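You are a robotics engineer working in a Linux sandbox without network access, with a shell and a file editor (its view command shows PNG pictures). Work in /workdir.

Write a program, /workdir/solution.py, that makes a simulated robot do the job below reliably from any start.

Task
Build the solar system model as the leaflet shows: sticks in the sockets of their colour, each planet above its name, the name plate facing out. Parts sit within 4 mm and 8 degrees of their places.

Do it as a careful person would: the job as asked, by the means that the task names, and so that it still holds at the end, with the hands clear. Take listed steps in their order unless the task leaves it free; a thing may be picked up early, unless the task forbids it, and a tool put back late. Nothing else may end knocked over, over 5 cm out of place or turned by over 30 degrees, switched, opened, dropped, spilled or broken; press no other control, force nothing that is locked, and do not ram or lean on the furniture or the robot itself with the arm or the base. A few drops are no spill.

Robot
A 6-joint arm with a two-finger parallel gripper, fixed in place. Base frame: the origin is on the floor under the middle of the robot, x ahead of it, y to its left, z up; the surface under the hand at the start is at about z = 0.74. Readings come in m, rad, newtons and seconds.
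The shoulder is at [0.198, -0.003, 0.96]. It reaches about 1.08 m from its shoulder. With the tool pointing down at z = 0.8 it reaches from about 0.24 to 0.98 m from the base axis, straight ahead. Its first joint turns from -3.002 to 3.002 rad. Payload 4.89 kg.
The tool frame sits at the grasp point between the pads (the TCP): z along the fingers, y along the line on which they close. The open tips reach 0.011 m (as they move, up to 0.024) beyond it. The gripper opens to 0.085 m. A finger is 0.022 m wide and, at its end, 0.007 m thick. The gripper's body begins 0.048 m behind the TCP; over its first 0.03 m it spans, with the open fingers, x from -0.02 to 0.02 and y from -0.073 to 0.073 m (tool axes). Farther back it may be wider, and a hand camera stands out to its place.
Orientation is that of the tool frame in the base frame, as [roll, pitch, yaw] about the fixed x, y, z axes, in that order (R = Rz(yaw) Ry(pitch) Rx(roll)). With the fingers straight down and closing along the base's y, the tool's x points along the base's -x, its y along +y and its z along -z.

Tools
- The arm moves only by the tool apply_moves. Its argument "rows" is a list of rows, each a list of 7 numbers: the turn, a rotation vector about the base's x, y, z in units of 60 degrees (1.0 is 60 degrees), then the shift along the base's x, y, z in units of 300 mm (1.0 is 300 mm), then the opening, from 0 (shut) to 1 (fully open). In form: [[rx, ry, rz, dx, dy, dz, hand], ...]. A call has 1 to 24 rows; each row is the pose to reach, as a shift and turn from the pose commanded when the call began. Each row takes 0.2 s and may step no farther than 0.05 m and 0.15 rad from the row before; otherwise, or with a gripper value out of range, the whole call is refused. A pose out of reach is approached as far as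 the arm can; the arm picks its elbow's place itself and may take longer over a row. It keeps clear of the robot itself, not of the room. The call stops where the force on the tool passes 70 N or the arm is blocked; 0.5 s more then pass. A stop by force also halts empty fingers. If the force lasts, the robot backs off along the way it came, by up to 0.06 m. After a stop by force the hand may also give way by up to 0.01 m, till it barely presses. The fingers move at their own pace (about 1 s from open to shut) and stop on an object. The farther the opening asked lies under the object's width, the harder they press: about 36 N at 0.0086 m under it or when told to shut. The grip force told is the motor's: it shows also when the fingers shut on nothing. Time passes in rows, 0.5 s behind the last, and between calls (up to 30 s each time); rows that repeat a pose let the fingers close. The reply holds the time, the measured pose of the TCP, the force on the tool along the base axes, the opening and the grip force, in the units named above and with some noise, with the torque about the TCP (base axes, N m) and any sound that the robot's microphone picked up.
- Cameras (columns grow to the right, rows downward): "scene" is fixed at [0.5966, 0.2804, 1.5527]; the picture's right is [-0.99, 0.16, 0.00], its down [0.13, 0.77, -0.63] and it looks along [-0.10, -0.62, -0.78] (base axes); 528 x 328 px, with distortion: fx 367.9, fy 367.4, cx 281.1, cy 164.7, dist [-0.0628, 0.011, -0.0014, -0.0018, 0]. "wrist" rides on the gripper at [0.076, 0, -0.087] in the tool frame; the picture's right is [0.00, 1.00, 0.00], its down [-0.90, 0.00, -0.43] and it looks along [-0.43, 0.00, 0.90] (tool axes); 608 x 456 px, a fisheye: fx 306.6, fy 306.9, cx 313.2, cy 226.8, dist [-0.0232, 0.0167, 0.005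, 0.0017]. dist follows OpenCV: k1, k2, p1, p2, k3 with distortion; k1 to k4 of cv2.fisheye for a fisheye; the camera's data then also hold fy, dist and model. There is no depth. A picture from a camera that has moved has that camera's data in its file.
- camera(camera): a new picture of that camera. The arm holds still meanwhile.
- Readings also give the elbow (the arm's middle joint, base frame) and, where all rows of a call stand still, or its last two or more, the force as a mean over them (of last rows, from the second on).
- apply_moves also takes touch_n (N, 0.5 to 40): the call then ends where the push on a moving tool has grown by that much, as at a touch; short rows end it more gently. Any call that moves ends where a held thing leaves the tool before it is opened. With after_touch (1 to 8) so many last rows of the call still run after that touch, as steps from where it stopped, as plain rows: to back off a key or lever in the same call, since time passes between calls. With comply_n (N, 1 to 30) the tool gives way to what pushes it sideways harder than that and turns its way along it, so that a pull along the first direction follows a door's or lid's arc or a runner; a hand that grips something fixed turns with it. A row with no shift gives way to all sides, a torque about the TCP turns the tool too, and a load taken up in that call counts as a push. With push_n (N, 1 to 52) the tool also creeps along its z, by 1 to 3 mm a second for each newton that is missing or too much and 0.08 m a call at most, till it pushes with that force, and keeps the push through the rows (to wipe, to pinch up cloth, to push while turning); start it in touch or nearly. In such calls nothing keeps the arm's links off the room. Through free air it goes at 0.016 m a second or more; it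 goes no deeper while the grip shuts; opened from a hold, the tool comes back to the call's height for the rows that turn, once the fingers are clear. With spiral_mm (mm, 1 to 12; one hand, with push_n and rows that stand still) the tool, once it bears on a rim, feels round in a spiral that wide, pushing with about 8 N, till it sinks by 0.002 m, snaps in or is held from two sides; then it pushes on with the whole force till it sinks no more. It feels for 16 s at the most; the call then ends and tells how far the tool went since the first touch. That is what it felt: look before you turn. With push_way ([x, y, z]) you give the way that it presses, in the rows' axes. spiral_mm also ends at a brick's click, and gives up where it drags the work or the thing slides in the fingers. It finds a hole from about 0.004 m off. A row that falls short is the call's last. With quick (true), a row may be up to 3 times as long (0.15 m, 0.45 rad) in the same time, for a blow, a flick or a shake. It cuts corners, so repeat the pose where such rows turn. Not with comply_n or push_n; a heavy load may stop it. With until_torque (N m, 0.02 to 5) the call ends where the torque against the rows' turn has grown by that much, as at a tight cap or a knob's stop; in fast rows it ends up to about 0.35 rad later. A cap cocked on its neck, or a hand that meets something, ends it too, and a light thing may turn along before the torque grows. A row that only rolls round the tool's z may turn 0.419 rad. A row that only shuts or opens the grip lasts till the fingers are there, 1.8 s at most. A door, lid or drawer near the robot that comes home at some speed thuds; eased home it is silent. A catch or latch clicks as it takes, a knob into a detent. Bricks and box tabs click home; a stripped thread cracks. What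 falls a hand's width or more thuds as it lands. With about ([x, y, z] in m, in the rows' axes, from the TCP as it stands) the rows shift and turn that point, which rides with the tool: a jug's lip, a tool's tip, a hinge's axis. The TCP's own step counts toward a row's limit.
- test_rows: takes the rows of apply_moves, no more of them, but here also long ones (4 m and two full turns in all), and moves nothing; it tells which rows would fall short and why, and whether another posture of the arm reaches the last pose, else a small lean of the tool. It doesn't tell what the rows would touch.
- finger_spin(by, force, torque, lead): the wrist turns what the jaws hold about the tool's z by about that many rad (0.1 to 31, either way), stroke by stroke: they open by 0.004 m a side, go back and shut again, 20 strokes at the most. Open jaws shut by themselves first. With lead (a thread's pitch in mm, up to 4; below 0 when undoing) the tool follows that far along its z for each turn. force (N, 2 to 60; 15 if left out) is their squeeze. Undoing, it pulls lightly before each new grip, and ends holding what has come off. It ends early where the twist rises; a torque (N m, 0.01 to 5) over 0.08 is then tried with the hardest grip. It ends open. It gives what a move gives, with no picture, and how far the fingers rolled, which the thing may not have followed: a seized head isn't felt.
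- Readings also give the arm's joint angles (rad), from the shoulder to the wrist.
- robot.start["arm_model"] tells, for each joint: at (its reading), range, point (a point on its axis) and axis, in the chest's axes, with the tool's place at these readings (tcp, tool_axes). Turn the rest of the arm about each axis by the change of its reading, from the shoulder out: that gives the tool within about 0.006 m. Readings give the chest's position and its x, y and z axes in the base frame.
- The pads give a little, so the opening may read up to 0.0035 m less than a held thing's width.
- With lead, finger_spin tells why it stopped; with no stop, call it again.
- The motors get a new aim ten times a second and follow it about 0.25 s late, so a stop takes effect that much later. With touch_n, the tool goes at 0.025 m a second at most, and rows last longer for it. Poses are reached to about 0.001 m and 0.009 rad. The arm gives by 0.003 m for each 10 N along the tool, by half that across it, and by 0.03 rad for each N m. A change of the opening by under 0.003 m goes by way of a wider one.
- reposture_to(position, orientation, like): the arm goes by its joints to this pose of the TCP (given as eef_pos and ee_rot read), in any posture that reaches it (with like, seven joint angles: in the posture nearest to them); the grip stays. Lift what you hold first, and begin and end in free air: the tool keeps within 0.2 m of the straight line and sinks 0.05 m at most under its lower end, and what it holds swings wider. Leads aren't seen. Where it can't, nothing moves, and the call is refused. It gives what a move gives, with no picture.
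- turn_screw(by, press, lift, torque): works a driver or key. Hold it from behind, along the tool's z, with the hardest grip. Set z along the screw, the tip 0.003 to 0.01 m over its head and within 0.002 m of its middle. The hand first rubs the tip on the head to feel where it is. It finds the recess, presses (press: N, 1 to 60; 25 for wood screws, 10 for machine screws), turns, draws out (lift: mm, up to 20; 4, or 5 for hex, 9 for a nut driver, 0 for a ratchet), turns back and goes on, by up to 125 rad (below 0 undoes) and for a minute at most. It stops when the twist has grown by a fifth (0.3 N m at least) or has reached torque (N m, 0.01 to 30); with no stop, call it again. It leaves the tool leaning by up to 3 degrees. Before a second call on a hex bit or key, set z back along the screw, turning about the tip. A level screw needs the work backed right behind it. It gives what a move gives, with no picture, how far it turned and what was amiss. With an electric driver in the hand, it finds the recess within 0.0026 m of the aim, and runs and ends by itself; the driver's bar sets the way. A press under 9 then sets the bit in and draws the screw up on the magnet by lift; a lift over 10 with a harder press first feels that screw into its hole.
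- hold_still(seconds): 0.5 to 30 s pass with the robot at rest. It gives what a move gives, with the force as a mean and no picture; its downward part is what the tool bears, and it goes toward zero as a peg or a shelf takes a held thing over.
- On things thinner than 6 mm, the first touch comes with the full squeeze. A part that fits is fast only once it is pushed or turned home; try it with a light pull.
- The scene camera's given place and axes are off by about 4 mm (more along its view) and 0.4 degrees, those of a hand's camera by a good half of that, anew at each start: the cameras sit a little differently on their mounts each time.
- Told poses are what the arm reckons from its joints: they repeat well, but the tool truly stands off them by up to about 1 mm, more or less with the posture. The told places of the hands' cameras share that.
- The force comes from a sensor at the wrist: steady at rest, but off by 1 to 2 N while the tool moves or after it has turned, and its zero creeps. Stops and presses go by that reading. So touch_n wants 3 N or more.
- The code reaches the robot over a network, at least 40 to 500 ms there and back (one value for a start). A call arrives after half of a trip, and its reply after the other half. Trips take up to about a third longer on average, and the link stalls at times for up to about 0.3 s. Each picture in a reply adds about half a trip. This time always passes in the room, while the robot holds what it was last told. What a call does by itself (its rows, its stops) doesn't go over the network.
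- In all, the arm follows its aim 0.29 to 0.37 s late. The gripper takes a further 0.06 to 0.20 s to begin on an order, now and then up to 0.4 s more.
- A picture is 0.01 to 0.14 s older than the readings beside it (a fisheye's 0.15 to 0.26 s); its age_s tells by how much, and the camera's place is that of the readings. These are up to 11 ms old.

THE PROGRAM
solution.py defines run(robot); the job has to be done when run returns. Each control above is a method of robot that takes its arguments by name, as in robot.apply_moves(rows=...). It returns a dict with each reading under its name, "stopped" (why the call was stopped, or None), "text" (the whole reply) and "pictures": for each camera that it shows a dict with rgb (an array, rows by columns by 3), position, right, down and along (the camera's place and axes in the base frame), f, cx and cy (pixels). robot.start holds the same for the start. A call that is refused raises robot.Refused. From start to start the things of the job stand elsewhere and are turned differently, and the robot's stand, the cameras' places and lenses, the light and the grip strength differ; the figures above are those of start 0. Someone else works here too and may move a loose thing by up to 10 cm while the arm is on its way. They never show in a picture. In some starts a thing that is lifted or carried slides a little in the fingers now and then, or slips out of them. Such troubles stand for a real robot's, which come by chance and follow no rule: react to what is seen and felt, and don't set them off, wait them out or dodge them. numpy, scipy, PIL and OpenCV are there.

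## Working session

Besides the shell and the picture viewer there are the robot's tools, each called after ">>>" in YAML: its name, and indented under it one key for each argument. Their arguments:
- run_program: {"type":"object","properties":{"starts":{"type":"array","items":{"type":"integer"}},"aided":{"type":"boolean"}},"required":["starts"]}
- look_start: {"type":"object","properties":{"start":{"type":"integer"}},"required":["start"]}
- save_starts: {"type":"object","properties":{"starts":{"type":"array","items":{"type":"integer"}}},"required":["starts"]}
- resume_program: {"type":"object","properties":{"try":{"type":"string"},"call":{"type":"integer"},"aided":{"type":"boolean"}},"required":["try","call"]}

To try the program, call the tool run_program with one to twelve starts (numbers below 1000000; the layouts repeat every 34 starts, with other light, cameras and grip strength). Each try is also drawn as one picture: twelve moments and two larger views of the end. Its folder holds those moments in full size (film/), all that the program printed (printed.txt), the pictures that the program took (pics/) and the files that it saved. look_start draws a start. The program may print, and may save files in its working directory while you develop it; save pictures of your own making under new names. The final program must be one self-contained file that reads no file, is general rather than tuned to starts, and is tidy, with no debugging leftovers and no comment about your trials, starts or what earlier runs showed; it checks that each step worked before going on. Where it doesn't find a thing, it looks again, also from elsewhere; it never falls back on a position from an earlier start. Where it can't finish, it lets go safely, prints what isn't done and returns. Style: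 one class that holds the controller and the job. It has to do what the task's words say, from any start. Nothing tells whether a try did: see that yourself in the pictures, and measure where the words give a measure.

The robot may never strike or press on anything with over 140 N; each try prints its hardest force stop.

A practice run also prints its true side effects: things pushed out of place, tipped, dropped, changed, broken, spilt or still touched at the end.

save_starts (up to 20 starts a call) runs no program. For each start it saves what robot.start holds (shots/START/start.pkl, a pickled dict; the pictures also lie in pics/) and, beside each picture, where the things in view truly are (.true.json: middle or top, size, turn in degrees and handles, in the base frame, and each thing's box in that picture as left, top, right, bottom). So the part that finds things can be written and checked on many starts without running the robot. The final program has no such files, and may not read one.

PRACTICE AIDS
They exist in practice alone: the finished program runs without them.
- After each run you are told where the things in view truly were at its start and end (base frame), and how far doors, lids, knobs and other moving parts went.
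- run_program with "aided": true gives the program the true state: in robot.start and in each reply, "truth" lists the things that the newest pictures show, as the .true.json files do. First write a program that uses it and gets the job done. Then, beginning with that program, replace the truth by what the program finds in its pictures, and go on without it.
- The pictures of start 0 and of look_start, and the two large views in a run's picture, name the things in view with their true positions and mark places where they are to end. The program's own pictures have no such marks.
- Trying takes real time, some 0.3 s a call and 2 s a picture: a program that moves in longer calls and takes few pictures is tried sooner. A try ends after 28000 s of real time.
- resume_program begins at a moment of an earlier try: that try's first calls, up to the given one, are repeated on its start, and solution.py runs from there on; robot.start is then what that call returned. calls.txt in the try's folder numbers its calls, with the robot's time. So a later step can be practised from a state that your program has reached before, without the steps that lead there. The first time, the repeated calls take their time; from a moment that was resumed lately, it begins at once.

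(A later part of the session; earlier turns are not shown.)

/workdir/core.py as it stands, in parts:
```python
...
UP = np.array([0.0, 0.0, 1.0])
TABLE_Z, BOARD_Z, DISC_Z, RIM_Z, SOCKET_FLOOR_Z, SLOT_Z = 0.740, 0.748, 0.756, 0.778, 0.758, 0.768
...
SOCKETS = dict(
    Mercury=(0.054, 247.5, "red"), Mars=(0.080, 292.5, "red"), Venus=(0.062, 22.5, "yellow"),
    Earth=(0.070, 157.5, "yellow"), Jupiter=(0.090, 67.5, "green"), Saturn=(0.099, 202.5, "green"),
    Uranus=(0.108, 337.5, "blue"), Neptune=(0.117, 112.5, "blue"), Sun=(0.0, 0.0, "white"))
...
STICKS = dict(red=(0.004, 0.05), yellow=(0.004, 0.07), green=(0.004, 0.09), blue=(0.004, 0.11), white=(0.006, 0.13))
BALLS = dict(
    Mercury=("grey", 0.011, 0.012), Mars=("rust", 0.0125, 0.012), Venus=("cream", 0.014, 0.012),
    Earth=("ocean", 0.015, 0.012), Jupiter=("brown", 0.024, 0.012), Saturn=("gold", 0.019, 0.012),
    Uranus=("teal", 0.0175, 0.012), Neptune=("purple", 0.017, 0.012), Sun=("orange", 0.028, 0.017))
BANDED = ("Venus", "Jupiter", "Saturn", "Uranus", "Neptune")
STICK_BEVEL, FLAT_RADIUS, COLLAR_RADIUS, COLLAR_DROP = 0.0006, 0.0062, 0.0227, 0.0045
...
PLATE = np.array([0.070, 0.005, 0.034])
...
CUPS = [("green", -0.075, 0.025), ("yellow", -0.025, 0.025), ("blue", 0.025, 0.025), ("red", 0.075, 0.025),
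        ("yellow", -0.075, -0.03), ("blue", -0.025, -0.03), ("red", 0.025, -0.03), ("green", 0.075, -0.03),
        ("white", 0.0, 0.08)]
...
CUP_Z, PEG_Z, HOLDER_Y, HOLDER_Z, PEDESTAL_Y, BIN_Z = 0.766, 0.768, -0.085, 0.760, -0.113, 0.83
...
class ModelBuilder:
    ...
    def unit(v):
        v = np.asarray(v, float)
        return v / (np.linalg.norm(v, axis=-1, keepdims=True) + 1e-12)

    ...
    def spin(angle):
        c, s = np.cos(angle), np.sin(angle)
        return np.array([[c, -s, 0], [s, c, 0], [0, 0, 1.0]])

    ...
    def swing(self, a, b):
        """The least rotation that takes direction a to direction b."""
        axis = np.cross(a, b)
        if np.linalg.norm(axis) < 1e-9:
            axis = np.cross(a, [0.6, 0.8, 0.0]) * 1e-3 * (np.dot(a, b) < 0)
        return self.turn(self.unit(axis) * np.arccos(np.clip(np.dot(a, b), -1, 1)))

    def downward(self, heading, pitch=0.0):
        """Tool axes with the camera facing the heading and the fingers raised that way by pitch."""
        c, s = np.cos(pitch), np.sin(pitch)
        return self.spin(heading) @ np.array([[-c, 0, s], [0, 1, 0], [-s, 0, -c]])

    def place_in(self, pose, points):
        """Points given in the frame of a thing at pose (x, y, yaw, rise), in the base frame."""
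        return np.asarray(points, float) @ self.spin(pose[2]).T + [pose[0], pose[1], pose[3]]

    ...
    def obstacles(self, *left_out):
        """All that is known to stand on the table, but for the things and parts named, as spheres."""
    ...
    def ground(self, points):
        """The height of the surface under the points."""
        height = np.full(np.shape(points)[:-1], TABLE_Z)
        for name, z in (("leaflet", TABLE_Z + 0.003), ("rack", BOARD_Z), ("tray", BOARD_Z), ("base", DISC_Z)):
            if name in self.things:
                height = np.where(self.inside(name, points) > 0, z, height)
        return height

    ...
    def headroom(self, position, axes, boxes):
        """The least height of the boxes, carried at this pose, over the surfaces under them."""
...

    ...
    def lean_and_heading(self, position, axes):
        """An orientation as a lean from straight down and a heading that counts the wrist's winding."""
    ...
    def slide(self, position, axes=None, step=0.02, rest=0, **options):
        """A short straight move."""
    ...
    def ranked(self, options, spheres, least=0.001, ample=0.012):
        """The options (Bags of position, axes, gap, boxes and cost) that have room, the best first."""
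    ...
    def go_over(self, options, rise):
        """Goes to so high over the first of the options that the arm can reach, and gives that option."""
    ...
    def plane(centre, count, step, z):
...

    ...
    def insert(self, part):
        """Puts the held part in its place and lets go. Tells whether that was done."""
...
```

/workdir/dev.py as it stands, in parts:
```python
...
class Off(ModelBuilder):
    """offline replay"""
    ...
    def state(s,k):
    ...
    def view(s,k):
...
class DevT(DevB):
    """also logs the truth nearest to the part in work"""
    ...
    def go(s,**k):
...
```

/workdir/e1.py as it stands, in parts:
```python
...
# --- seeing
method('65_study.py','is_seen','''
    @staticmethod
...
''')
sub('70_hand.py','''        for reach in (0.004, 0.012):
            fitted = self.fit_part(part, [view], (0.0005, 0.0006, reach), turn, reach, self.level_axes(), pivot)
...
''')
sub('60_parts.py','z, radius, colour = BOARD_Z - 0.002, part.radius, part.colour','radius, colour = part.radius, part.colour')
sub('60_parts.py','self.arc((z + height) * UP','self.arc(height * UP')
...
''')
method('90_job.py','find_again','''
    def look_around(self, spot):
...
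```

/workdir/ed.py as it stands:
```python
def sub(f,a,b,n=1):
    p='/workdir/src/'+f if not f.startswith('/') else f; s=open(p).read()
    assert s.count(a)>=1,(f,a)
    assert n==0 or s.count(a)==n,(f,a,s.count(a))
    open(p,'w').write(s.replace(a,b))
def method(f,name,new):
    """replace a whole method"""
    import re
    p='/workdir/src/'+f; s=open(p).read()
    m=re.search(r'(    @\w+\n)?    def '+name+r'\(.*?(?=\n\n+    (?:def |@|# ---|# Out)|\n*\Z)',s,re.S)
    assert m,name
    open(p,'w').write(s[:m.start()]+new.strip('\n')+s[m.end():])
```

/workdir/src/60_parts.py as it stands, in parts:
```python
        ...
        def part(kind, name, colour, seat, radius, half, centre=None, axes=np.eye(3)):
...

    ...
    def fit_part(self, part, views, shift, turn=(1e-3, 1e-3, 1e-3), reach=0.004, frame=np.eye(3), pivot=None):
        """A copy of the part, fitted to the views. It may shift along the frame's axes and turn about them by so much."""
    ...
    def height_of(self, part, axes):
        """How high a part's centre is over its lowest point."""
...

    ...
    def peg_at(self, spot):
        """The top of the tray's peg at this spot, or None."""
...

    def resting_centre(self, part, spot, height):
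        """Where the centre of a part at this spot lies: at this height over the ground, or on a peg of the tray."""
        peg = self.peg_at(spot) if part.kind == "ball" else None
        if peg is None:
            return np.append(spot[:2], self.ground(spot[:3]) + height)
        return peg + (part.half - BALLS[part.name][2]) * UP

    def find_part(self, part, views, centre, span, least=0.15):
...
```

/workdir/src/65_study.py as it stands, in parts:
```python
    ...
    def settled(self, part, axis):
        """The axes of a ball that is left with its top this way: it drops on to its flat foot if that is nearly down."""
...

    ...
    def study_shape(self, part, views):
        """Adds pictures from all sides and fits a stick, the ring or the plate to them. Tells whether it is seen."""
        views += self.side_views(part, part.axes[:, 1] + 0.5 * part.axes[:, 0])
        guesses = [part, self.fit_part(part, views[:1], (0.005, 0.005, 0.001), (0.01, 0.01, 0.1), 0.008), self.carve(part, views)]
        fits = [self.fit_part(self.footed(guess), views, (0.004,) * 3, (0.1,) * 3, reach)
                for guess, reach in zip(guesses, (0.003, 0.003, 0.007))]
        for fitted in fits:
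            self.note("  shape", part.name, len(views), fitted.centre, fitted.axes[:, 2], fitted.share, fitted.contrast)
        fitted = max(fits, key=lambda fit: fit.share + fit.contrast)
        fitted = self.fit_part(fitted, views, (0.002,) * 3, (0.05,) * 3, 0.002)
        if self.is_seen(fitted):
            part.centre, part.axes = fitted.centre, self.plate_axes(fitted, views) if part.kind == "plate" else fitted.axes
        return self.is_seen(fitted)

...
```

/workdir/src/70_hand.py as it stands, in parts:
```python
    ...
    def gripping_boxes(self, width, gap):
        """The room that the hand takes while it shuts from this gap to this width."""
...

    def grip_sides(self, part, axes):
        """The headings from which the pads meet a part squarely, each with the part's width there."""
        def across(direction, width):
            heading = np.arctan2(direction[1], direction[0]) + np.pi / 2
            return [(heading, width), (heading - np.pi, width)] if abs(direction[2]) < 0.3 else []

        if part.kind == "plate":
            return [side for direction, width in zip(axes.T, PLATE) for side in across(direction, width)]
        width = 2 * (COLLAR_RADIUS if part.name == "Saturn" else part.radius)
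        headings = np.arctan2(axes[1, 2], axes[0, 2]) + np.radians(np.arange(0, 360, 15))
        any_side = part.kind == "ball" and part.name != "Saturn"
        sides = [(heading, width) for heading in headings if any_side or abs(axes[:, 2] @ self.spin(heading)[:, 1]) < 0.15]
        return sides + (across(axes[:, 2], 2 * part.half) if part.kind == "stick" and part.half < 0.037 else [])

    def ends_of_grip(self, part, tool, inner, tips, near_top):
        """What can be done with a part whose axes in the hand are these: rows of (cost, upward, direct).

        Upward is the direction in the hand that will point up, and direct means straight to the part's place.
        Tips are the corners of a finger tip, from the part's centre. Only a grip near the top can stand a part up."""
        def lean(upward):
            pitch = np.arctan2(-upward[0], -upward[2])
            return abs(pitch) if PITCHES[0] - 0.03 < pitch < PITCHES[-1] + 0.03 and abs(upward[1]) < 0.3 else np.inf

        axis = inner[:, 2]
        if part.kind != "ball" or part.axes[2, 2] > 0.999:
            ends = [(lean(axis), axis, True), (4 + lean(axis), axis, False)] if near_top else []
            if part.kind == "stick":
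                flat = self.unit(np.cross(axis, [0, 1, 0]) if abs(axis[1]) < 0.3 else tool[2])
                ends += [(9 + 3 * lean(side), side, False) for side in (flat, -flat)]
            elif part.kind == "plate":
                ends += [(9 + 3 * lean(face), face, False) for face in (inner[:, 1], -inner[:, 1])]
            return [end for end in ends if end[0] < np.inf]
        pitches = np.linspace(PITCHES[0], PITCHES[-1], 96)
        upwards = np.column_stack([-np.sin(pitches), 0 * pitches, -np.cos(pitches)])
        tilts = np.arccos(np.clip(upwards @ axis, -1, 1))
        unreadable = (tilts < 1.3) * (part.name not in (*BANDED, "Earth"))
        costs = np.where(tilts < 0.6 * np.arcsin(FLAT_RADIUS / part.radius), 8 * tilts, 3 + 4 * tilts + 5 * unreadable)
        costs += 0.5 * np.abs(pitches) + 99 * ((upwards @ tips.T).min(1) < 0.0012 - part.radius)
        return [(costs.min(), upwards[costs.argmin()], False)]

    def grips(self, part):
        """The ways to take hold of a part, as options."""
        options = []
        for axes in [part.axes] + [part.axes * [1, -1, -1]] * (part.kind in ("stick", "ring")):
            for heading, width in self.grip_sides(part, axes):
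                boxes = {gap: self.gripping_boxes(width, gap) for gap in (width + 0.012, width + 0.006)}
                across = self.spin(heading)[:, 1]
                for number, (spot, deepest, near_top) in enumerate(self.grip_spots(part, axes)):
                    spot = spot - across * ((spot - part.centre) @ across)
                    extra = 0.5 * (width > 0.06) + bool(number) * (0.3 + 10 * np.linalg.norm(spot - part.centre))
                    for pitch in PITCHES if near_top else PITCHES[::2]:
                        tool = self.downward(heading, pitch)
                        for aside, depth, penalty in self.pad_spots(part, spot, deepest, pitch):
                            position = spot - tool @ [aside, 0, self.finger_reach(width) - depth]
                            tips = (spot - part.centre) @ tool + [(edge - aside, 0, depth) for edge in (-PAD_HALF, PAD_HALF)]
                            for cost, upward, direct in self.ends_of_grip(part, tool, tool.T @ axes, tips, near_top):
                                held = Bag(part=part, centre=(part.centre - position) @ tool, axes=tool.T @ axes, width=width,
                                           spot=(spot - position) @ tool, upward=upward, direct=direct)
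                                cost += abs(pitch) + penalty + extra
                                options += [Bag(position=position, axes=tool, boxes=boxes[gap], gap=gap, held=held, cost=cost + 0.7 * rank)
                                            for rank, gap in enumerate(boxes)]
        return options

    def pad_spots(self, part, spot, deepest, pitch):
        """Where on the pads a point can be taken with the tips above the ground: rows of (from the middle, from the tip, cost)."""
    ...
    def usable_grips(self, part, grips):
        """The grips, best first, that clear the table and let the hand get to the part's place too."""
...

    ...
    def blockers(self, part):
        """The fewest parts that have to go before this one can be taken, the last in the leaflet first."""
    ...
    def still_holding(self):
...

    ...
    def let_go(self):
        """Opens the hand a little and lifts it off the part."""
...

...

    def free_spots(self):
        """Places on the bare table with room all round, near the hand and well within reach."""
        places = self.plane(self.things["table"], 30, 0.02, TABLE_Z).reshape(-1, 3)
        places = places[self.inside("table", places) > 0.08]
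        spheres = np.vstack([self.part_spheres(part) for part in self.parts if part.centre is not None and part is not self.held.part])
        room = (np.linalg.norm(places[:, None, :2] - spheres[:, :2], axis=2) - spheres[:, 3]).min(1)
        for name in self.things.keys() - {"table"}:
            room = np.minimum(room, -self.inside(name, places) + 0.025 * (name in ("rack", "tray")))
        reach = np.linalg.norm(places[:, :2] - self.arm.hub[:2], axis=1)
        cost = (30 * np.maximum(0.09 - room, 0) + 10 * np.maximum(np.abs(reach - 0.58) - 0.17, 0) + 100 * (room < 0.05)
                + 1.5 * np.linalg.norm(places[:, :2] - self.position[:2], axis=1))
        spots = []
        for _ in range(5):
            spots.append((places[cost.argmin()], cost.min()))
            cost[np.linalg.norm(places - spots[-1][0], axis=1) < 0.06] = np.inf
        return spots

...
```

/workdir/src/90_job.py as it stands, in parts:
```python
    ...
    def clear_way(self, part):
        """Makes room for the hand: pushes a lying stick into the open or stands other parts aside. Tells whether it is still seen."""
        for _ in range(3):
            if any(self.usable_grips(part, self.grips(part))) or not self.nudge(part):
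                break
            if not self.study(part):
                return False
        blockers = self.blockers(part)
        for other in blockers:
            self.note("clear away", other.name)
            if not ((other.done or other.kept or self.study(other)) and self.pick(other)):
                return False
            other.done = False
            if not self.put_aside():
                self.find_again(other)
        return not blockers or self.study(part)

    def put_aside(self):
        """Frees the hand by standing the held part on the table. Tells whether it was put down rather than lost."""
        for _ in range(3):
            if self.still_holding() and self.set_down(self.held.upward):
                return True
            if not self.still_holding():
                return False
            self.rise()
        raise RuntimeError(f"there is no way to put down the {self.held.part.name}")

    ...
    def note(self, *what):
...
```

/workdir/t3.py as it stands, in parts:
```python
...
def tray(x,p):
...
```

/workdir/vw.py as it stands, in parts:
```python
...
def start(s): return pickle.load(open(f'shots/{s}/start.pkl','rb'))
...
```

View /workdir/v/a.png

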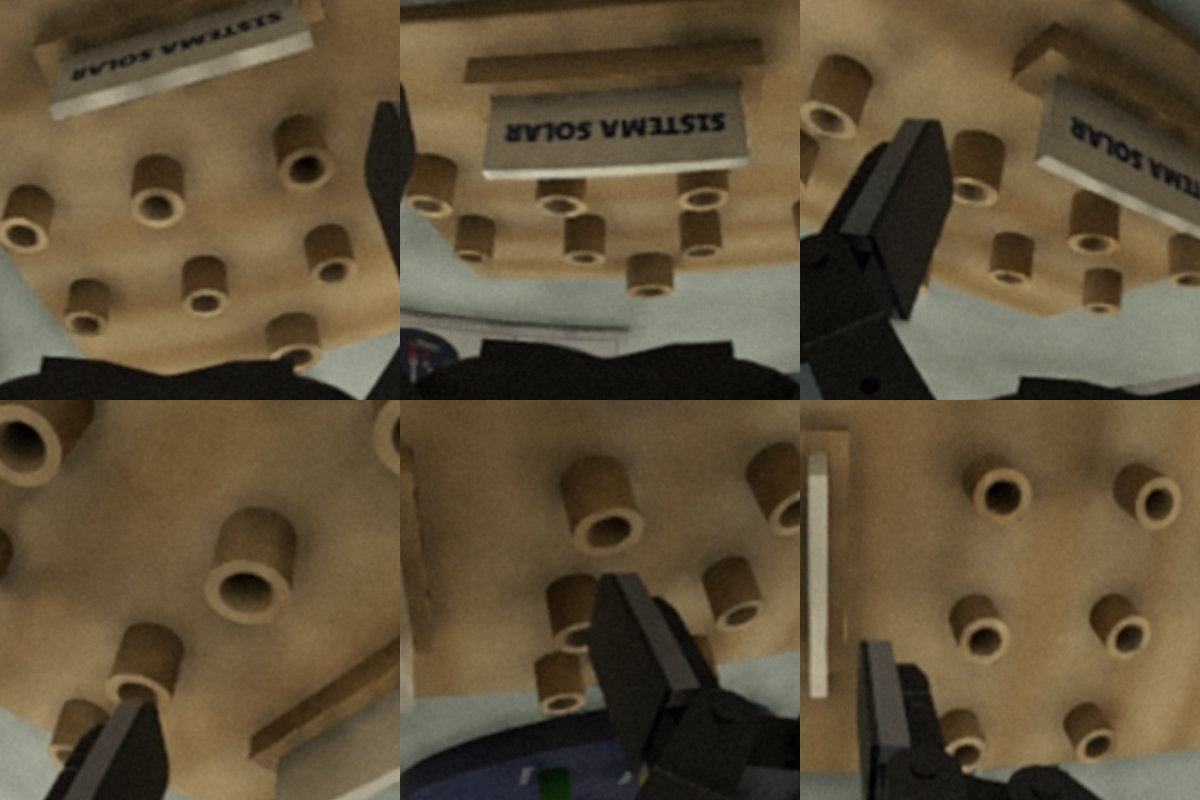

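```bash
cd /workdir && cat > e2.py <<'E'
from ed import *
sub('65_study.py','''        for fitted in fits:
            self.note("  shape", part.name, len(views), fitted.centre, fitted.axes[:, 2], fitted.share, fitted.contrast)
''','''        self.note("  shape", part.name, len(views), *[f"{f.centre} {f.axes[:, 2]} {f.share:.2f} {f.contrast:.2f} |" for f in fits])
''')
method('70_hand.py','grip_sides','''
    def grip_sides(self, part, axes):
        """The directions along which the pads meet a part squarely, each with the part's width that way."""
        def both_ways(direction, width):
            direction = self.unit(direction * [1, 1, abs(direction[2]) > 0.12])
            return [(direction, width), (-direction, width)] if abs(direction[2]) < 0.5 else []

        if part.kind == "plate":
            return [side for direction, width in zip(axes.T, PLATE) for side in both_ways(direction, width)]
        width = 2 * (COLLAR_RADIUS if part.name == "Saturn" else part.radius)
        level = [self.spin(np.arctan2(axes[1, 2], axes[0, 2]) + np.radians(angle))[:, 1] for angle in range(0, 360, 15)]
        sides = [(direction, width) for direction in level if self.rolls(part) or abs(axes[:, 2] @ direction) < 0.15]
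        return sides + (both_ways(axes[:, 2], 2 * part.half) if part.kind == "stick" and part.half < 0.037 else [])

    @staticmethod
    def rolls(part):
        """Whether a part is round enough to roll any way."""
        return part.kind == "ball" and part.name != "Saturn"
''')
sub('70_hand.py','''np.cross(axis, [0, 1, 0]) if abs(axis[1]) < 0.3 else tool[2])''','''np.cross(axis, [0, 1, 0]) if abs(axis[1]) < 0.3 else tool[2] * [1, 0, 1])''')
sub('70_hand.py','''        unreadable = (tilts < 1.3) * (part.name not in (*BANDED, "Earth"))
        costs = np.where(tilts < 0.6 * np.arcsin(FLAT_RADIUS / part.radius), 8 * tilts, 3 + 4 * tilts + 5 * unreadable)
        costs += 0.5 * np.abs(pitches) + 99 * ((upwards @ tips.T).min(1) < 0.0012 - part.radius)
''','''        upright = tilts < 0.6 * np.arcsin(FLAT_RADIUS / part.radius)
        on_cup = ~upright & self.rolls(part)
        hole_hidden, tips_too_low = tilts < 1.3, (upwards @ tips.T).min(1) < 0.0012 - part.radius
        costs = np.where(upright, 8 * tilts, 3 + 4 * tilts) + np.where(on_cup, 10 * hole_hidden, 99 * tips_too_low) + 0.5 * np.abs(pitches)
''')
sub('70_hand.py','''            for heading, width in self.grip_sides(part, axes):
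''','''            for across, width in self.grip_sides(part, axes):
''')
sub('70_hand.py','''                across = self.spin(heading)[:, 1]
''','''                heading, sag = np.arctan2(-across[0], across[1]), abs(across[2]) * (width / 2 + 0.012)
                roll = self.swing(self.spin(heading)[:, 1], across)
''')
sub('70_hand.py','''                        tool = self.downward(heading, pitch)
                        for aside, depth, penalty in self.pad_spots(part, spot, deepest, pitch):''','''                        tool = roll @ self.downward(heading, pitch)
                        for aside, depth, penalty in self.pad_spots(part, spot - sag * UP, deepest, pitch):''')
sub('60_parts.py','''    def resting_centre(self, part, spot, height):
        """Where the centre of a part at this spot lies: at this height over the ground, or on a peg of the tray."""
        peg = self.peg_at(spot) if part.kind == "ball" else None
        if peg is None:
            return np.append(spot[:2], self.ground(spot[:3]) + height)
        return peg + (part.half - BALLS[part.name][2]) * UP
''','''    def on_cups(self, ball):
        """The centres that a ball would have on each of the rack's cups."""
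        heights = {colour: CUP_Z + np.sqrt(ball.radius ** 2 - (radius + 0.0007) ** 2) for colour, (radius, _) in STICKS.items()}
        return self.place_in(self.things["rack"], [(x, y, heights[colour]) for colour, x, y in CUPS])

    def resting_centre(self, part, spot, height):
        """Where the centre of a part at this spot lies: at this height over the ground, or on a peg or a cup."""
        lying = np.append(spot[:2], self.ground(spot[:3]) + height)
        if part.kind != "ball":
            return lying
        if (peg := self.peg_at(spot)) is not None:
            return peg + (part.half - BALLS[part.name][2]) * UP
        return next((centre for centre in self.on_cups(part) if np.linalg.norm(centre[:2] - spot[:2]) < 0.009), lying)
''')
method('70_hand.py','set_down','''
    def free_cups(self):
        """The held ball's places on the empty cups of the rack, each with a cost."""
        ball, spheres = self.held.part, self.obstacles(*self.things)
        rooms = [(centre, (np.linalg.norm(spheres[:, :3] - centre, axis=1) - spheres[:, 3]).min(initial=1.0)) for centre in self.on_cups(ball)]
        return [(centre, 20 * max(0.09 - room, 0) - 200 * (centre[2] < CUP_Z) - 300 * (ball.radius + CUP_Z - centre[2]))
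                for centre, room in rooms if room > ball.radius + 0.012]

    def set_down(self, use_cups):
        """Stands the held part on a free place, turned as its grip was meant for; a ball that would roll goes on a cup."""
        held, options = self.held, []
        tool = self.downward(0, np.arctan2(-held.upward[0], -held.upward[2]))
        tool = self.swing(tool @ held.upward, UP) @ tool
        boxes = self.gripping_boxes(held.width, held.width + 0.008)
        unsteady = self.rolls(held.part) and self.settled(held.part, tool @ held.axes[:, 2])[2, 2] < 0.999
        cups = self.free_cups() if use_cups and unsteady else []
        for centre, cost in cups or self.free_spots(self.height_of(held.part, tool @ held.axes)):
            for heading in np.radians(np.arange(0, 360, 20)):
                axes = self.spin(heading) @ tool
                options.append(Bag(position=centre - axes @ held.centre, axes=axes, gap=0, boxes=boxes, cost=cost))
        options = list(islice(self.ranked(options, self.obstacles(), 0.001 if cups else 0.005, 0.03), 60))
        option = self.go_over(filter(self.leaves_handy, options), 0.02) or self.held and self.go_over(options, 0.02)
        if option is None:
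            return False
        self.note("set down", held.part.name, bool(cups), option.position, self.lean_and_heading(option.position, option.axes), option.room, tool @ held.axes[:, 2])
        lowest = option.position - min(0.006, self.headroom(option.position, option.axes, boxes) - 0.001) * UP
        untouched = self.slide(lowest + 0.01 * UP, step=0.004, touch_n=4) and self.slide(lowest, step=0.001, touch_n=3)
        self.note("  down", self.position - option.position, self.reading["wrist_force"], untouched)
        if not self.still_holding() or cups and untouched:
            return False
        self.let_go()
        return True
''')
sub('70_hand.py',''' - 200 * (centre[2] < CUP_Z) - 300 * (ball.radius + CUP_Z - centre[2]))''',''' + 1000 * (centre[2] - CUP_Z - ball.radius))''')
sub('70_hand.py','''    def free_spots(self):
        """Places on the bare table with room all round, near the hand and well within reach."""''','''    def free_spots(self, height):
        """Places so high over the bare table with room all round, near the hand and well within reach, each with a cost."""''')
sub('70_hand.py','''self.plane(self.things["table"], 30, 0.02, TABLE_Z).reshape''','''self.plane(self.things["table"], 30, 0.02, TABLE_Z + height).reshape''')
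sub('90_job.py','''        for _ in range(3):
            if self.still_holding() and self.set_down(self.held.upward):''','''        for use_cups in (True, False, False):
            if self.still_holding() and self.set_down(use_cups):''')
E
python3 e2.py && ./mk.sh && cat > t19.py <<'E'
from dev import *
o=Off('021_start12',298); p=[q for q in o.parts if q.kind=='plate'][0]
views=[o.view(k) for k in range(294,299)]
p.axes=o.fit_part(p,views,(0.004,)*3,(0.1,)*3,0.004).axes
o.state(299); p=[q for q in o.parts if q.kind=='plate'][0]; print(p.centre,p.axes)
g=o.grips(p); print(len(g))
for x in islice(o.usable_grips(p,g),5): print(x.position,o.lean_and_heading(x.position,x.axes),x.room,x.gap,x.held.width,x.held.upward,x.held.direct,x.held.spot,x.cost)
print([b.name for b in o.blockers(p)])
E
python3 t19.py
```

```text
[ 0.5196 -0.1876  0.7528] [[-0.6746  0.1409  0.7246]
 [-0.7153 -0.3675 -0.5944]
 [ 0.1825 -0.9193  0.3487]]
388
[ 0.5115 -0.1846  0.7748] (array([-0.3614, -0.1595,  0.    ]), np.float64(-2.2892898400423096)) 0.004907154518644355 0.046 0.034 [ 0.0215  0.     -0.9998] False [0.0068 0.     0.0226] 9.238949807600974
[ 0.523  -0.1707  0.7745] (array([-0.3614, -0.1595,  0.    ]), np.float64(-2.2892898400423096)) 0.006873665063795437 0.046 0.034 [ 0.0215  0.     -0.9998] False [0.011 0.    0.026] 9.758949807600976
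[ 0.5118 -0.1839  0.7752] (array([-0.4273, -0.0994,  0.    ]), np.float64(-2.3051821331178366)) 0.005400794271412792 0.046 0.034 [-0.0657  0.     -0.9978] False [0.0081 0.     0.0226] 9.459181893196757
[ 0.5259 -0.1668  0.7753] (array([-0.492 , -0.0379,  0.    ]), np.float64(-2.321252087916256)) 0.008848755322796692 0.046 0.034 [-0.1525  0.     -0.9883] False [0.011  0.     0.0261] 10.328247743595623
[ 0.5115 -0.1846  0.7748] (array([-0.3614, -0.1595,  0.    ]), np.float64(0.8523028135474835)) 0.004907154518644355 0.046 0.034 [-0.0215 -0.     -0.9998] False [-0.0068 -0.      0.0226] 9.238949807600974
[]
```

```bash
cd /workdir && cat > solution.py <<'E'
import sys; sys.path.insert(0,'/workdir')
from dev import *
def run(robot):
    rng=np.random.default_rng(int(robot.start['pictures']['scene']['rgb'].sum()))
    sticks=[f"{SOCKETS[n][2]} stick of {n}" for n in SOCKETS if n!='Sun']
    DevT(robot).go(cap=1700, partcap=900, stop=False, only=sticks+['Mercury','Mars','Venus','Earth','name plate'], drops={'name plate':[rng.uniform(0.0,0.06) for _ in range(3)]})
E
```

```text
(no output)
```

>>> run_program:
  starts: [58,44]

```text
start 58: the program ran to its end; ended at 2194 s after 1203 calls; force stops 0; side effects: none; picture: runs/022_start58/film.png
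truly, at the start (base frame, m): starry model base middle [0.46, -0.177, 0.759], turned -141.0 degrees; red stick middle [0.672, -0.023, 0.773], turned -142.0 degrees; grey planet middle [0.266, -0.634, 0.75], turned -142.0 degrees; yellow stick middle [0.745, -0.035, 0.783], turned -142.0 degrees; cream planet middle [0.281, -0.417, 0.761], turned 71.0 degrees; yellow stick middle [0.75, 0.039, 0.783], turned -142.0 degrees; blue planet middle [0.154, -0.55, 0.754], turned -150.0 degrees; red stick middle [0.667, -0.097, 0.773], turned -142.0 degrees; red planet middle [0.115, -0.46, 0.751], turned -8.0 degrees; green stick middle [0.784, -0.004, 0.793], turned -142.0 degrees; brown planet middle [0.505, -0.403, 0.763], turned -146.0 degrees; planet ring middle [0.206, -0.341, 0.758], turned -135.0 degrees; green stick middle [0.633, -0.054, 0.793], turned -142.0 degrees; yellow planet middle [0.485, -0.508, 0.758], turned -54.0 degrees; blue stick middle [0.711, 0.008, 0.803], turned -142.0 degrees; teal planet middle [0.356, -0.341, 0.765], turned 32.0 degrees
truly, at the end (base frame, m): starry model base middle [0.46, -0.177, 0.759], turned -141.0 degrees; grey planet middle [0.266, -0.634, 0.75], turned -142.0 degrees; yellow stick middle [0.43, -0.231, 0.793], turned -154.0 degrees; cream planet middle [0.431, -0.232, 0.829], turned 71.0 degrees; yellow stick middle [0.527, -0.156, 0.793], turned -116.0 degrees; blue planet middle [0.526, -0.156, 0.83], turned -8.0 degrees; red stick middle [0.444, -0.125, 0.783], turned -143.0 degrees; red planet middle [0.389, -0.139, 0.807], turned -9.0 degrees; green stick middle [0.486, -0.263, 0.803], turned -141.0 degrees; brown planet middle [0.505, -0.403, 0.763], turned -146.0 degrees; planet ring middle [0.206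, -0.341, 0.758], turned -135.0 degrees; green stick middle [0.506, -0.089, 0.803], turned -141.0 degrees; yellow planet middle [0.485, -0.508, 0.758], turned -54.0 degrees; blue stick middle [0.563, -0.232, 0.813], turned -142.0 degrees; teal planet middle [0.356, -0.341, 0.765], turned 32.0 degrees; blue stick middle [0.356, -0.208, 0.813], turned -141.0 degrees
Not done: Mercury, Saturn, Jupiter, Neptune, Uranus, ring, white stick of Sun, Sun

start 44: the program ran to its end; ended at 1684 s after 975 calls; force stops 0; side effects: none; picture: runs/022_start44/film.png
truly, at the start (base frame, m): starry model base middle [0.505, -0.436, 0.759], turned -131.0 degrees; red stick middle [0.662, -0.223, 0.773], turned -128.0 degrees; grey planet middle [0.173, -0.605, 0.758], turned -2.0 degrees; yellow stick middle [0.737, -0.218, 0.783], turned -128.0 degrees; cream planet middle [0.165, -0.779, 0.754], turned 127.0 degrees; yellow stick middle [0.724, -0.144, 0.783], turned -128.0 degrees; blue planet middle [0.184, -0.473, 0.754], turned 54.0 degrees; red stick middle [0.675, -0.296, 0.773], turned -128.0 degrees; red planet middle [0.267, -0.852, 0.751], turned -59.0 degrees; green stick middle [0.767, -0.178, 0.793], turned -128.0 degrees; brown planet middle [0.44, -0.743, 0.763], turned -17.0 degrees; planet ring middle [0.206, -0.553, 0.758], turned -135.0 degrees; green stick middle [0.631, -0.262, 0.793], turned -128.0 degrees; yellow planet middle [0.421, -0.654, 0.774], turned -135.0 degrees; blue stick middle [0.693, -0.184, 0.803], turned -128.0 degrees; teal planet middle [0.144, -0.518, 0.757], turned 158.0 degrees
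truly, at the end (base frame, m): starry model base middle [0.505, -0.436, 0.759], turned -131.0 degrees; grey planet middle [0.481, -0.388, 0.806], turned -4.0 degrees; cream planet middle [0.486, -0.495, 0.829], turned 88.0 degrees; yellow stick middle [0.568, -0.405, 0.793], turned -128.0 degrees; blue planet middle [0.568, -0.405, 0.83], turned 54.0 degrees; red planet middle [0.43, -0.41, 0.807], turned 88.0 degrees; green stick middle [0.545, -0.516, 0.803], turned -129.0 degrees; brown planet middle [0.44, -0.743, 0.763], turned -17.0 degrees; planet ring middle [0.206, -0.553, 0.758], turned -135.0 degrees; green stick middle [0.537, -0.342, 0.803], turned -128.0 degrees; yellow planet middle [0.421, -0.654, 0.774], turned -135.0 degrees; blue stick middle [0.616, -0.473, 0.813], turned -128.0 degrees; teal planet middle [0.144, -0.518, 0.757], turned 158.0 degrees; blue stick middle [0.408, -0.483, 0.813], turned -158.0 degrees; purple planet middle [0.24, -0.814, 0.756], turned -43.0 degrees; white post middle [0.765, -0.281, 0.813], turned -130.0 degrees
Not done: Saturn, Jupiter, Neptune, Uranus, ring, white stick of Sun, Sun
```

```bash
cd /workdir; awk '/=== install Mars/{n=1} n==1' runs/022_start44/log.txt | grep -v "\] find \|unreachable\|candidate\|marks\|at grip\|  base \|  over \|hover\|shut" | sed 's/array//; s/np.float64//' | cut -c1-190
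```

```text
[318s v37] === install Mars
[329s v38]   refit Mars 1 [ 0.2655 -0.8513  0.7482] [ 0.3025  0.1138 -0.9463] True 0.8542 0.5311
[335s v39]   refit Mars 2 [ 0.2666 -0.8521  0.7518] [ 0.3184  0.1713 -0.9323] True 0.7812 0.4545
[341s v39] grip Mars [ 0.2639 -0.8471  0.7676] (([-0.3074, -0.1654,  0.    ]), (-1.077144450615021)) room 0.0093 gap 0.0370 direct False [ 0.866 -0.    -0.5  ]
[359s v40] set down Mars True [ 0.6758 -0.3103  0.7864] (([1.0313, 0.1818, 0.    ]), (-1.396263401595464)) 0.0036 [-0.9182  0.3616 -0.1619]
[363s v40]   down [ 0.0001 -0.0002 -0.0007] [0.8, 0.1, 0.5] False
[372s v41]   refit Mars 1 [ 0.6744 -0.2969  0.7742] [ 0.1992  0.9674 -0.1567] False 0.8263 0.7036
[379s v42]   refit Mars 2 [ 0.6744 -0.2963  0.7763] [ 0.3496  0.7573 -0.5517] True 0.8813 0.6447
[390s v42] grip Mars [ 0.6777 -0.2923  0.7957] (([-0.2012,  0.1675,  0.    ]), (0.8764596982916746)) room 0.0075 gap 0.0370 direct False [-0.5736  0.     -0.8192]
[401s v43] set down Mars True [ 0.6713 -0.3076  0.7937] (([ 0.6016, -0.1061,  0.    ]), (1.3962634015954636)) 0.0064 [0.9405 0.2159 0.2626]
[405s v43]   down [ 0.0001 -0.0001 -0.0011] [0.6, 0.4, 0.5] False
[414s v44]   refit Mars 1 [ 0.674  -0.2958  0.7739] [-0.0523  0.963   0.2643] False 0.9375 0.8520
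[418s v45]   refit Mars 2 [ 0.6744 -0.2965  0.7761] [-0.4789  0.8249  0.3003] True 0.8542 0.6815
[428s v45] grip Mars [ 0.6709 -0.2906  0.795 ] (([-0.3019, -0.1753,  0.    ]), (-1.0447558779186796)) room 0.0067 gap 0.0370 direct False [ 0.788  -0.     -0.6157]
[440s v46] set down Mars False [ 0.764  -0.0222  0.7651] (([0.786 , 0.4538, 0.    ]), (-1.0471975511965974)) 0.0325 [-0.0091  0.      1.    ]
[444s v46]   down [-0.0004 -0.0006 -0.0006] [0.1, 0.1, 0.0] True
[452s v47]   refit Mars 1 [ 0.7531 -0.0102  0.7485] [0. 0. 1.] False 1.0000 0.7926
[455s v48]   refit Mars 2 [ 0.7528 -0.0098  0.7502] [0. 0. 1.] False 0.9688 0.5604
[460s v49]   refit Mars 3 [ 0.753  -0.0102  0.7499] [0. 0. 1.] False 0.9444 0.5447
[465s v50]   refit Mars 4 [ 0.7529 -0.01    0.7501] [0. 0. 1.] False 0.9844 0.5754
[475s v51]   refit Mars 5 [ 0.7529 -0.0102  0.7501] [0. 0. 1.] False 0.9583 0.5767
[479s v51] grip Mars [ 0.7529 -0.0102  0.7653] (([0., 0., 0.]), (-2.356194490192345)) room 0.0400 gap 0.0370 direct True [ 0.  0. -1.]
[494s v52] seat Mars [ 0.4289 -0.4103  0.8214] (([0., 0., 0.]), (-2.356194490192345)) room 0.0082
[494s v53]   held [-0.0002  0.0003  0.0001] [0. 0. 0.] 0.8667 0.4816
[494s v53]   support [ 0.0003  0.0002 -0.    ] [0.0126 0.0089 0.9999] 0.7337 0.3298
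[501s v53]   touch [ 0.      0.0001 -0.0007] [-0.3, 0.3, 1.1]
[505s v54] check Mars [ 0.0002 -0.0001 -0.    ] [0. 0. 1.] 0.9148 0.7427
[505s v54] === end Mars True real 388
[505s v54] === install Mercury
[510s v55]   refit Mercury 1 [ 0.1732 -0.605   0.756 ] [0. 0. 1.] False 0.8285 0.5120
[514s v56]   refit Mercury 2 [ 0.1732 -0.605   0.7563] [0. 0. 1.] False 0.8829 0.3897
[521s v57]   refit Mercury 3 [ 0.1732 -0.6049  0.7562] [0. 0. 1.] False 0.8942 0.3869
[525s v58]   refit Mercury 4 [ 0.1732 -0.6049  0.7562] [0. 0. 1.] False 0.9147 0.3733
[536s v59]   refit Mercury 5 [ 0.1731 -0.6049  0.7562] [0. 0. 1.] False 0.8861 0.3738
[542s v59] grip Mercury [ 0.1731 -0.6049  0.7735] (([0., 0., 0.]), (-2.617993877991494)) room 0.0124 gap 0.0340 direct True [ 0.  0. -1.]
[557s v60] seat Mercury [ 0.4808 -0.388   0.8218] (([0., 0., 0.]), (-2.617993877991494)) room 0.0066
[557s v61]   held [-0.0001  0.0001 -0.    ] [-0. -0.  0.] 0.8929 0.3375
[557s v61]   support [-0.0001  0.0001  0.    ] [ 0.0022 -0.001   1.    ] 0.7493 0.3637
[564s v61]   touch [ 0.     -0.0002 -0.0008] [0.0, -0.1, 1.4]
[568s v62] check Mercury [ 0.0003 -0.0002  0.    ] [0. 0. 1.] 0.9375 0.4925
[568s v62] === end Mercury True real 430
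[568s v62] === install Earth
[573s v63]   refit Earth 1 [ 0.1841 -0.4734  0.7514] [0. 0. 1.] True 0.8958 0.5724
[576s v64]   refit Earth 2 [ 0.1844 -0.4732  0.7529] [0. 0. 1.] True 0.9375 0.4781
[583s v64] grip Earth [ 0.1844 -0.4732  0.7649] (([0., 0., 0.]), (-1.3089969389957476)) room 0.0084 gap 0.0420 direct True [ 0.  0. -1.]
[597s v65] seat Earth [ 0.5676 -0.4046  0.8415] (([0., 0., 0.]), (-1.3089969389957476)) room 0.0106
[597s v66]   held [-0.0001 -0.0002 -0.    ] [ 0. -0.  0.] 0.8065 0.3038
[597s v66]   support [-0.0003 -0.0003  0.    ] [0.0017 0.0008 1.    ] 0.9250 0.6589
[604s v66]   touch [ 0.0003  0.0003 -0.0004] [0.8, 0.3, 0.7]
[608s v67] check Earth [0.0001 0.0002 0.    ] [0. 0. 1.] 0.9583 0.5200
[608s v67] === end Earth True real 460
[608s v67] === install Venus
[614s v68]   refit Venus 1 [ 0.1647 -0.7803  0.7532] [0.6581 0.7209 0.2174] False 1.0000 0.7608
[617s v69]   refit Venus 2 [ 0.1647 -0.7803  0.7531] [0.6526 0.7261 0.2166] True 0.9583 0.7325
[621s v69] grip Venus [ 0.1713 -0.773   0.7671] (([-0.4543,  0.4084,  0.    ]), (-2.3029708007980583)) room 0.0127 gap 0.0400 direct False [ 0.6691 -0.     -0.7431]
[633s v70] set down Venus False [ 0.1273 -0.7562  0.7664] (([ 0.4712, -0.5615,  0.    ]), (-2.443460952792061)) 0.0400 [-0.0086  0.      1.    ]
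[637s v70]   down [-0.0004 -0.0001 -0.0006] [0.3, -0.3, 0.0] True
[645s v71]   refit Venus 1 [ 0.1343 -0.7497  0.7517] [0. 0. 1.] True 0.9792 0.6875
[648s v72]   refit Venus 2 [ 0.1344 -0.7496  0.752 ] [0. 0. 1.] True 0.8822 0.7235
[652s v72] grip Venus [ 0.1344 -0.7496  0.7651] (([0., 0., 0.]), (-2.617993877991494)) room 0.0400 gap 0.0400 direct True [ 0.  0. -1.]
[665s v73] seat Venus [ 0.4854 -0.4944  0.8412] (([0., 0., 0.]), (-2.617993877991494)) room 0.0096
[665s v74]   held [-0.     -0.0001  0.0006] [ 0. -0.  0.] 0.8667 0.7333
[665s v74]   support [-0.0001  0.0002  0.    ] [0.0009 0.0031 1.    ] 0.9000 0.6498
[672s v74]   touch [ 0.0001 -0.0004 -0.001 ] [-0.1, -0.3, 1.5]
[677s v75] check Venus [ 0.0004 -0.0003 -0.    ] [0. 0. 1.] 0.9167 0.7294
[677s v75] === end Venus True real 510
[677s v75] === install name plate
[708s v80]   shape name plate 5 [ 0.6343 -0.1695  0.7644] [0.0019 0.0039 1.    ] 0.86 0.61 | [ 0.6343 -0.1695  0.7644] [0.0023 0.0034 1.    ] 0.86 0.62 | [ 0.6343 -0.1694  0.7645] [-0.0044 -
[708s v80]     ink [0.0494 0.2507 0.1    0.1   ]
[712s v80] grip name plate [ 0.6343 -0.1694  0.7939] (([0., 0., 0.]), (-2.236778562270172)) room 0.0099 gap 0.0170 direct True [ 0.0042 -0.0001 -1.    ]
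[726s v81] DROP name plate [ 0.4183 -0.3597  0.8361]
[726s v81] lost name plate [ 0.4183 -0.3597  0.8361]
[732s v82] check name plate [ 0.0007  0.0011 -0.    ] [-0.0059 -0.0089  0.9999] 0.7493 0.0023
[739s v83] check name plate [-0.0009 -0.003   0.0001] [0.0168 0.0154 0.9997] 0.3396 0.0048
[748s v84] check name plate [0.002  0.0012 0.0002] [ 0.0022 -0.0032  1.    ] 0.6398 -0.0477
[817s v97]   shape name plate 5 [ 0.5025 -0.289   0.7546] [-0.8792  0.4392 -0.1846] 0.74 0.60 | [ 0.5025 -0.289   0.7546] [-0.8792  0.4392 -0.1848] 0.74 0.60 | [ 0.4799 -0.2893  0.8328] [-0.
[817s v97]     ink [0.1    0.0785 0.1    0.3385]
[823s v97] grip name plate [ 0.5161 -0.2909  0.7721] (([-0.3366, -0.0106,  0.    ]), (-3.6380376445736617)) room 0.0128 gap 0.0820 direct False [-0.0217  0.     -0.9998]
[839s v98] DROP name plate [ 0.7551 -0.0652  0.8369]
[839s v98] lost name plate [ 0.7551 -0.0652  0.8369]
[907s v111]   shape name plate 5 [ 0.7277 -0.1152  0.7582] [-0.9366 -0.2543  0.241 ] 0.75 0.59 | [ 0.7275 -0.1152  0.7582] [-0.9351 -0.2565  0.2446] 0.73 0.55 | [ 0.7275 -0.1152  0.7582] [ 0
[907s v111]     ink [0.1    0.0695 0.1    0.0698]
[912s v111] grip name plate [ 0.7085 -0.1116  0.7843] (([-0.0364, -0.7756,  0.    ]), (-2.6417878013342273)) room 0.0106 gap 0.0820 direct False [-0.5743  0.     -0.8186]
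[993s v125]   shape name plate 5 [ 0.7313 -0.1114  0.7568] [-0.9551 -0.2139  0.2052] 0.79 0.52 | [ 0.7313 -0.1114  0.7568] [-0.9548 -0.2149  0.2052] 0.77 0.52 | [ 0.732  -0.0919  0.7884] [-0
[993s v125]     ink [0.1    0.0467 0.1    0.0449]
[1000s v125] grip name plate [ 0.7068 -0.1093  0.7827] (([ 0.0213, -0.9213,  0.    ]), (-2.678035995721735)) room 0.0114 gap 0.0820 direct False [-0.4605  0.     -0.8877]
[1081s v139]   shape name plate 5 [ 0.734  -0.1162  0.7571] [-0.9575 -0.2017  0.206 ] 0.80 0.55 | [ 0.734  -0.1163  0.7572] [-0.9575 -0.2019  0.206 ] 0.80 0.55 | [ 0.734  -0.1163  0.7572] [ 
[1081s v139]     ink [0.1    0.0422 0.1    0.0457]
[1088s v139] grip name plate [ 0.7091 -0.1134  0.7831] (([-0.0001, -0.9251,  0.    ]), (-2.6860861845750432)) room 0.0121 gap 0.0820 direct False [-0.4593  0.     -0.8883]
[1169s v153]   shape name plate 5 [ 0.7378 -0.1231  0.7574] [-0.9605 -0.1789  0.213 ] 0.79 0.54 | [ 0.7378 -0.1231  0.7574] [-0.9605 -0.1791  0.2128] 0.79 0.54 | [ 0.7378 -0.1231  0.7574] [ 
[1169s v153]     ink [0.1    0.0451 0.1    0.0556]
[1176s v153] grip name plate [ 0.7128 -0.1196  0.7834] (([-0.0233, -0.9276,  0.    ]), (-2.699177559905433)) room 0.0124 gap 0.0820 direct False [-0.4524  0.     -0.8918]
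[1261s v167]   shape name plate 5 [ 0.7507 -0.1204  0.7477] [ 0.9433  0.2972 -0.1478] 0.73 0.52 | [ 0.7507 -0.1204  0.7477] [ 0.9431  0.2978 -0.1478] 0.73 0.52 | [ 0.7507 -0.1204  0.7477] [ 
[1261s v167]     ink [0.1    0.0384 0.1    0.0534]
[1268s v167] grip name plate [ 0.7493 -0.1046  0.7702] (([-0.2117,  0.0888,  0.    ]), (-1.2521101891605675)) room 0.0046 gap 0.0460 direct False [-0.0803 -0.     -0.9968]
[1284s v168] DROP name plate [ 0.7739 -0.0559  0.7855]
[1284s v168] lost name plate [ 0.7739 -0.0559  0.7855]
[1358s v181]   shape name plate 5 [ 0.7537 -0.1192  0.7471] [ 0.9166  0.3707 -0.15  ] 0.73 0.51 | [ 0.7537 -0.1192  0.7471] [ 0.9167  0.3705 -0.1498] 0.72 0.51 | [ 0.7537 -0.1192  0.7471] [ 
[1358s v181]     ink [0.1    0.0384 0.1    0.0546]
[1364s v181] grip name plate [ 0.7513 -0.1038  0.7702] (([-0.2186,  0.0734,  0.    ]), (-1.173258532610979)) room 0.0052 gap 0.0460 direct False [-0.0943 -0.     -0.9955]
[1378s v182] set down name plate False [ 0.7694 -0.057   0.7653] (([-0.0818, -0.0472,  0.    ]), (-1.0471975511965974)) 0.0400 [-0.  1. -0.]
[1383s v182]   down [ 0.0003 -0.      0.0002] [0.4, 0.0, -0.1] True
[1413s v187]   shape name plate 5 [ 0.7764 -0.0688  0.7421] [ 0.868   0.4965 -0.    ] 0.66 0.43 | [ 0.7766 -0.0689  0.742 ] [ 0.8682  0.4962 -0.0013] 0.70 0.44 | [ 0.7529 -0.078   0.7846] [-
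[1413s v187]     ink [0.1    0.0539 0.1    0.0411]
[1418s v187] grip name plate [ 0.7841 -0.0643  0.761 ] (([-0.2633,  0.4526,  0.    ]), (-2.6145875487272283)) room 0.0400 gap 0.0820 direct False [ 0.8673  0.     -0.4979]
[1436s v188] set down name plate False [ 0.7852 -0.0243  0.7676] (([0.909 , 0.5248, 0.    ]), (-1.0471950011729678)) 0.0364 [ 0.0011 -0.      1.    ]
[1440s v188]   down [ 0.0004  0.     -0.0006] [0.3, -0.2, 1.5] False
[1468s v193]   shape name plate 5 [ 0.7769 -0.0101  0.7564] [-0.0021 -0.0018  1.    ] 0.74 0.47 | [ 0.7769 -0.0101  0.7564] [-0.0025 -0.0022  1.    ] 0.75 0.47 | [0.7872 0.0055 0.7968] [ 0.4
[1468s v193]     ink [0.0229 0.1026 0.2446 0.0794]
[1476s v193] grip name plate [ 0.7799 -0.0152  0.7591] (([0.9086, 0.5207, 0.    ]), (-1.050414775309417)) room 0.0275 gap 0.0820 direct False [-0.5002  0.     -0.8659]
[1494s v194] set down name plate False [ 0.7753 -0.0072  0.7499] (([-0.4537, -0.2619,  0.    ]), (-1.0471977497816283)) 0.0400 [ 1.     -0.      0.0001]
[1498s v194]   down [ 0.0001 -0.0002  0.0108] [0.4, -0.1, 0.5] True
[1526s v199]   shape name plate 5 [ 0.7783 -0.0089  0.7507] [ 0.5186 -0.8541 -0.0393] 0.33 0.03 | [ 0.7741 -0.0068  0.7463] [ 0.4886 -0.8657 -0.1088] 0.51 0.29 | [ 0.78   -0.0002  0.7995] [-
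[1526s v199]     ink [0.1    0.054  0.1    0.0408]
[1533s v199] grip name plate [ 0.7836 -0.0242  0.759 ] (([0.9112, 0.516 , 0.    ]), (-1.055559457442171)) room 0.0299 gap 0.0820 direct False [-0.5748 -0.001  -0.8183]
[1549s v200] set down name plate False [ 0.7678 -0.0142  0.7764] (([-0.5307, -0.3054,  0.    ]), (-1.0468871713231747)) 0.0400 [-0.0137  0.001   0.9999]
[1553s v200]   down [-0.0002 -0.     -0.    ] [-0.1, 0.6, 0.2] False
[1585s v205]   shape name plate 5 [ 0.7766 -0.0307  0.7566] [0.0064 0.0032 1.    ] 0.76 0.49 | [ 0.7765 -0.0308  0.7565] [0.0055 0.0031 1.    ] 0.76 0.50 | [ 0.7806 -0.0082  0.7921] [-0.9126
[1585s v205]     ink [0.2399 0.0197 0.0656 0.0366]
[1590s v205] grip name plate [ 0.7767 -0.0307  0.786 ] (([0., 0., 0.]), (0.5189444799154225)) room 0.0400 gap 0.0170 direct True [-0.0073 -0.0004 -1.    ]
[1603s v206] seat name plate [ 0.4174 -0.3601  0.8042] (([-0.0047,  0.0041,  0.    ]), (-2.289633679319941)) room 0.0030
[1603s v207]   held [-0.0008  0.0003 -0.    ] [-0.0017 -0.0138  0.    ] 0.8503 0.6196
[1609s v207]   touch [0.0002 0.0002 0.0002] [0.0, 0.1, 0.8]
[1614s v208] check name plate [ 0.      0.0004 -0.    ] [ 0.0001 -0.0014  1.    ] 1.0000 0.7336
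[1614s v208] === end name plate True real 1146
[1632s v212] check name plate [-0.      0.0002 -0.0001] [0.0064 0.0006 1.    ] 0.9109 0.6628
[1632s v212] check Venus [-0.0003 -0.0004 -0.0003] [0. 0. 1.] 0.9427 0.7200
[1632s v212] check Earth [-0.0004 -0.0002 -0.0001] [0. 0. 1.] 0.9062 0.4845
[1632s v212] check Mercury [-0.0004 -0.0003 -0.0004] [0. 0. 1.] 0.9115 0.4713
[1632s v212] check Mars [-0.001  -0.0003 -0.0003] [0. 0. 1.] 0.9152 0.7862
[1632s v212] check blue stick of Uranus [-0.0007  0.0005 -0.    ] [-0.0037  0.0002  1.    ] 0.7623 0.5469
[1632s v212] check blue stick of Neptune [-0.0007 -0.0001 -0.    ] [-0.0043 -0.0009  1.    ] 0.8980 0.5711
[1632s v212] check green stick of Jupiter [-0.0007  0.0001 -0.0001] [-0.0053  0.0001  1.    ] 0.8537 0.4295
[1632s v212] check green stick of Saturn [-0.0001  0.0002 -0.    ] [-0.0035  0.0024  1.    ] 0.8367 0.4914
[1657s v216] check name plate [-0.      0.0001 -0.0002] [ 0.0029 -0.0007  1.    ] 0.8934 0.7049
[1657s v216] check Venus [-0.0003 -0.0005 -0.0004] [0. 0. 1.] 0.9740 0.7263
[1657s v216] check Earth [-0.0005 -0.0002 -0.0003] [0. 0. 1.] 0.8906 0.4800
[1657s v216] check Mercury [-0.0005 -0.0005 -0.0005] [0. 0. 1.] 0.9414 0.4919
[1657s v216] check Mars [-0.0009 -0.0004 -0.0005] [0. 0. 1.] 0.9241 0.7801
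[1657s v216] check blue stick of Uranus [-0.0006  0.0004 -0.    ] [-0.0023 -0.0006  1.    ] 0.7943 0.5962
[1657s v216] check blue stick of Neptune [-0.0007 -0.0002 -0.0001] [-0.0049 -0.0024  1.    ] 0.8939 0.5785
[1657s v216] check green stick of Jupiter [-0.0008 -0.0001 -0.0001] [-0.0055 -0.0009  1.    ] 0.8780 0.4860
[1657s v216] check green stick of Saturn [-0.0001  0.0001 -0.0001] [-0.0002  0.0015  1.    ] 0.8054 0.4859
[1681s v220] check name plate [ 0.0001  0.0003 -0.0001] [ 0.0041 -0.0043  1.    ] 0.9396 0.6738
[1681s v220] check Venus [-0.0002 -0.0004 -0.0003] [0. 0. 1.] 0.9635 0.7171
[1681s v220] check Earth [-0.0005 -0.0002 -0.0002] [0. 0. 1.] 0.8958 0.5010
[1681s v220] check Mercury [-0.0004 -0.0004 -0.0004] [0. 0. 1.] 0.9271 0.4136
[1681s v220] check Mars [-0.0007 -0.0004 -0.0004] [0. 0. 1.] 0.9247 0.7923
[1681s v220] check blue stick of Uranus [-0.0006  0.0005 -0.    ] [-0.0028 -0.0013  1.    ] 0.8099 0.5710
[1681s v220] check blue stick of Neptune [-0.0007 -0.0001 -0.    ] [-0.006  -0.0034  1.    ] 0.8550 0.5644
[1681s v220] check green stick of Jupiter [-0.0007  0.0001 -0.0001] [-0.003   0.0022  1.    ] 0.8415 0.4380
[1681s v220] check green stick of Saturn [-0.0001 -0.0001 -0.    ] [ 0.0027 -0.0011  1.    ] 0.8188 0.5095
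```

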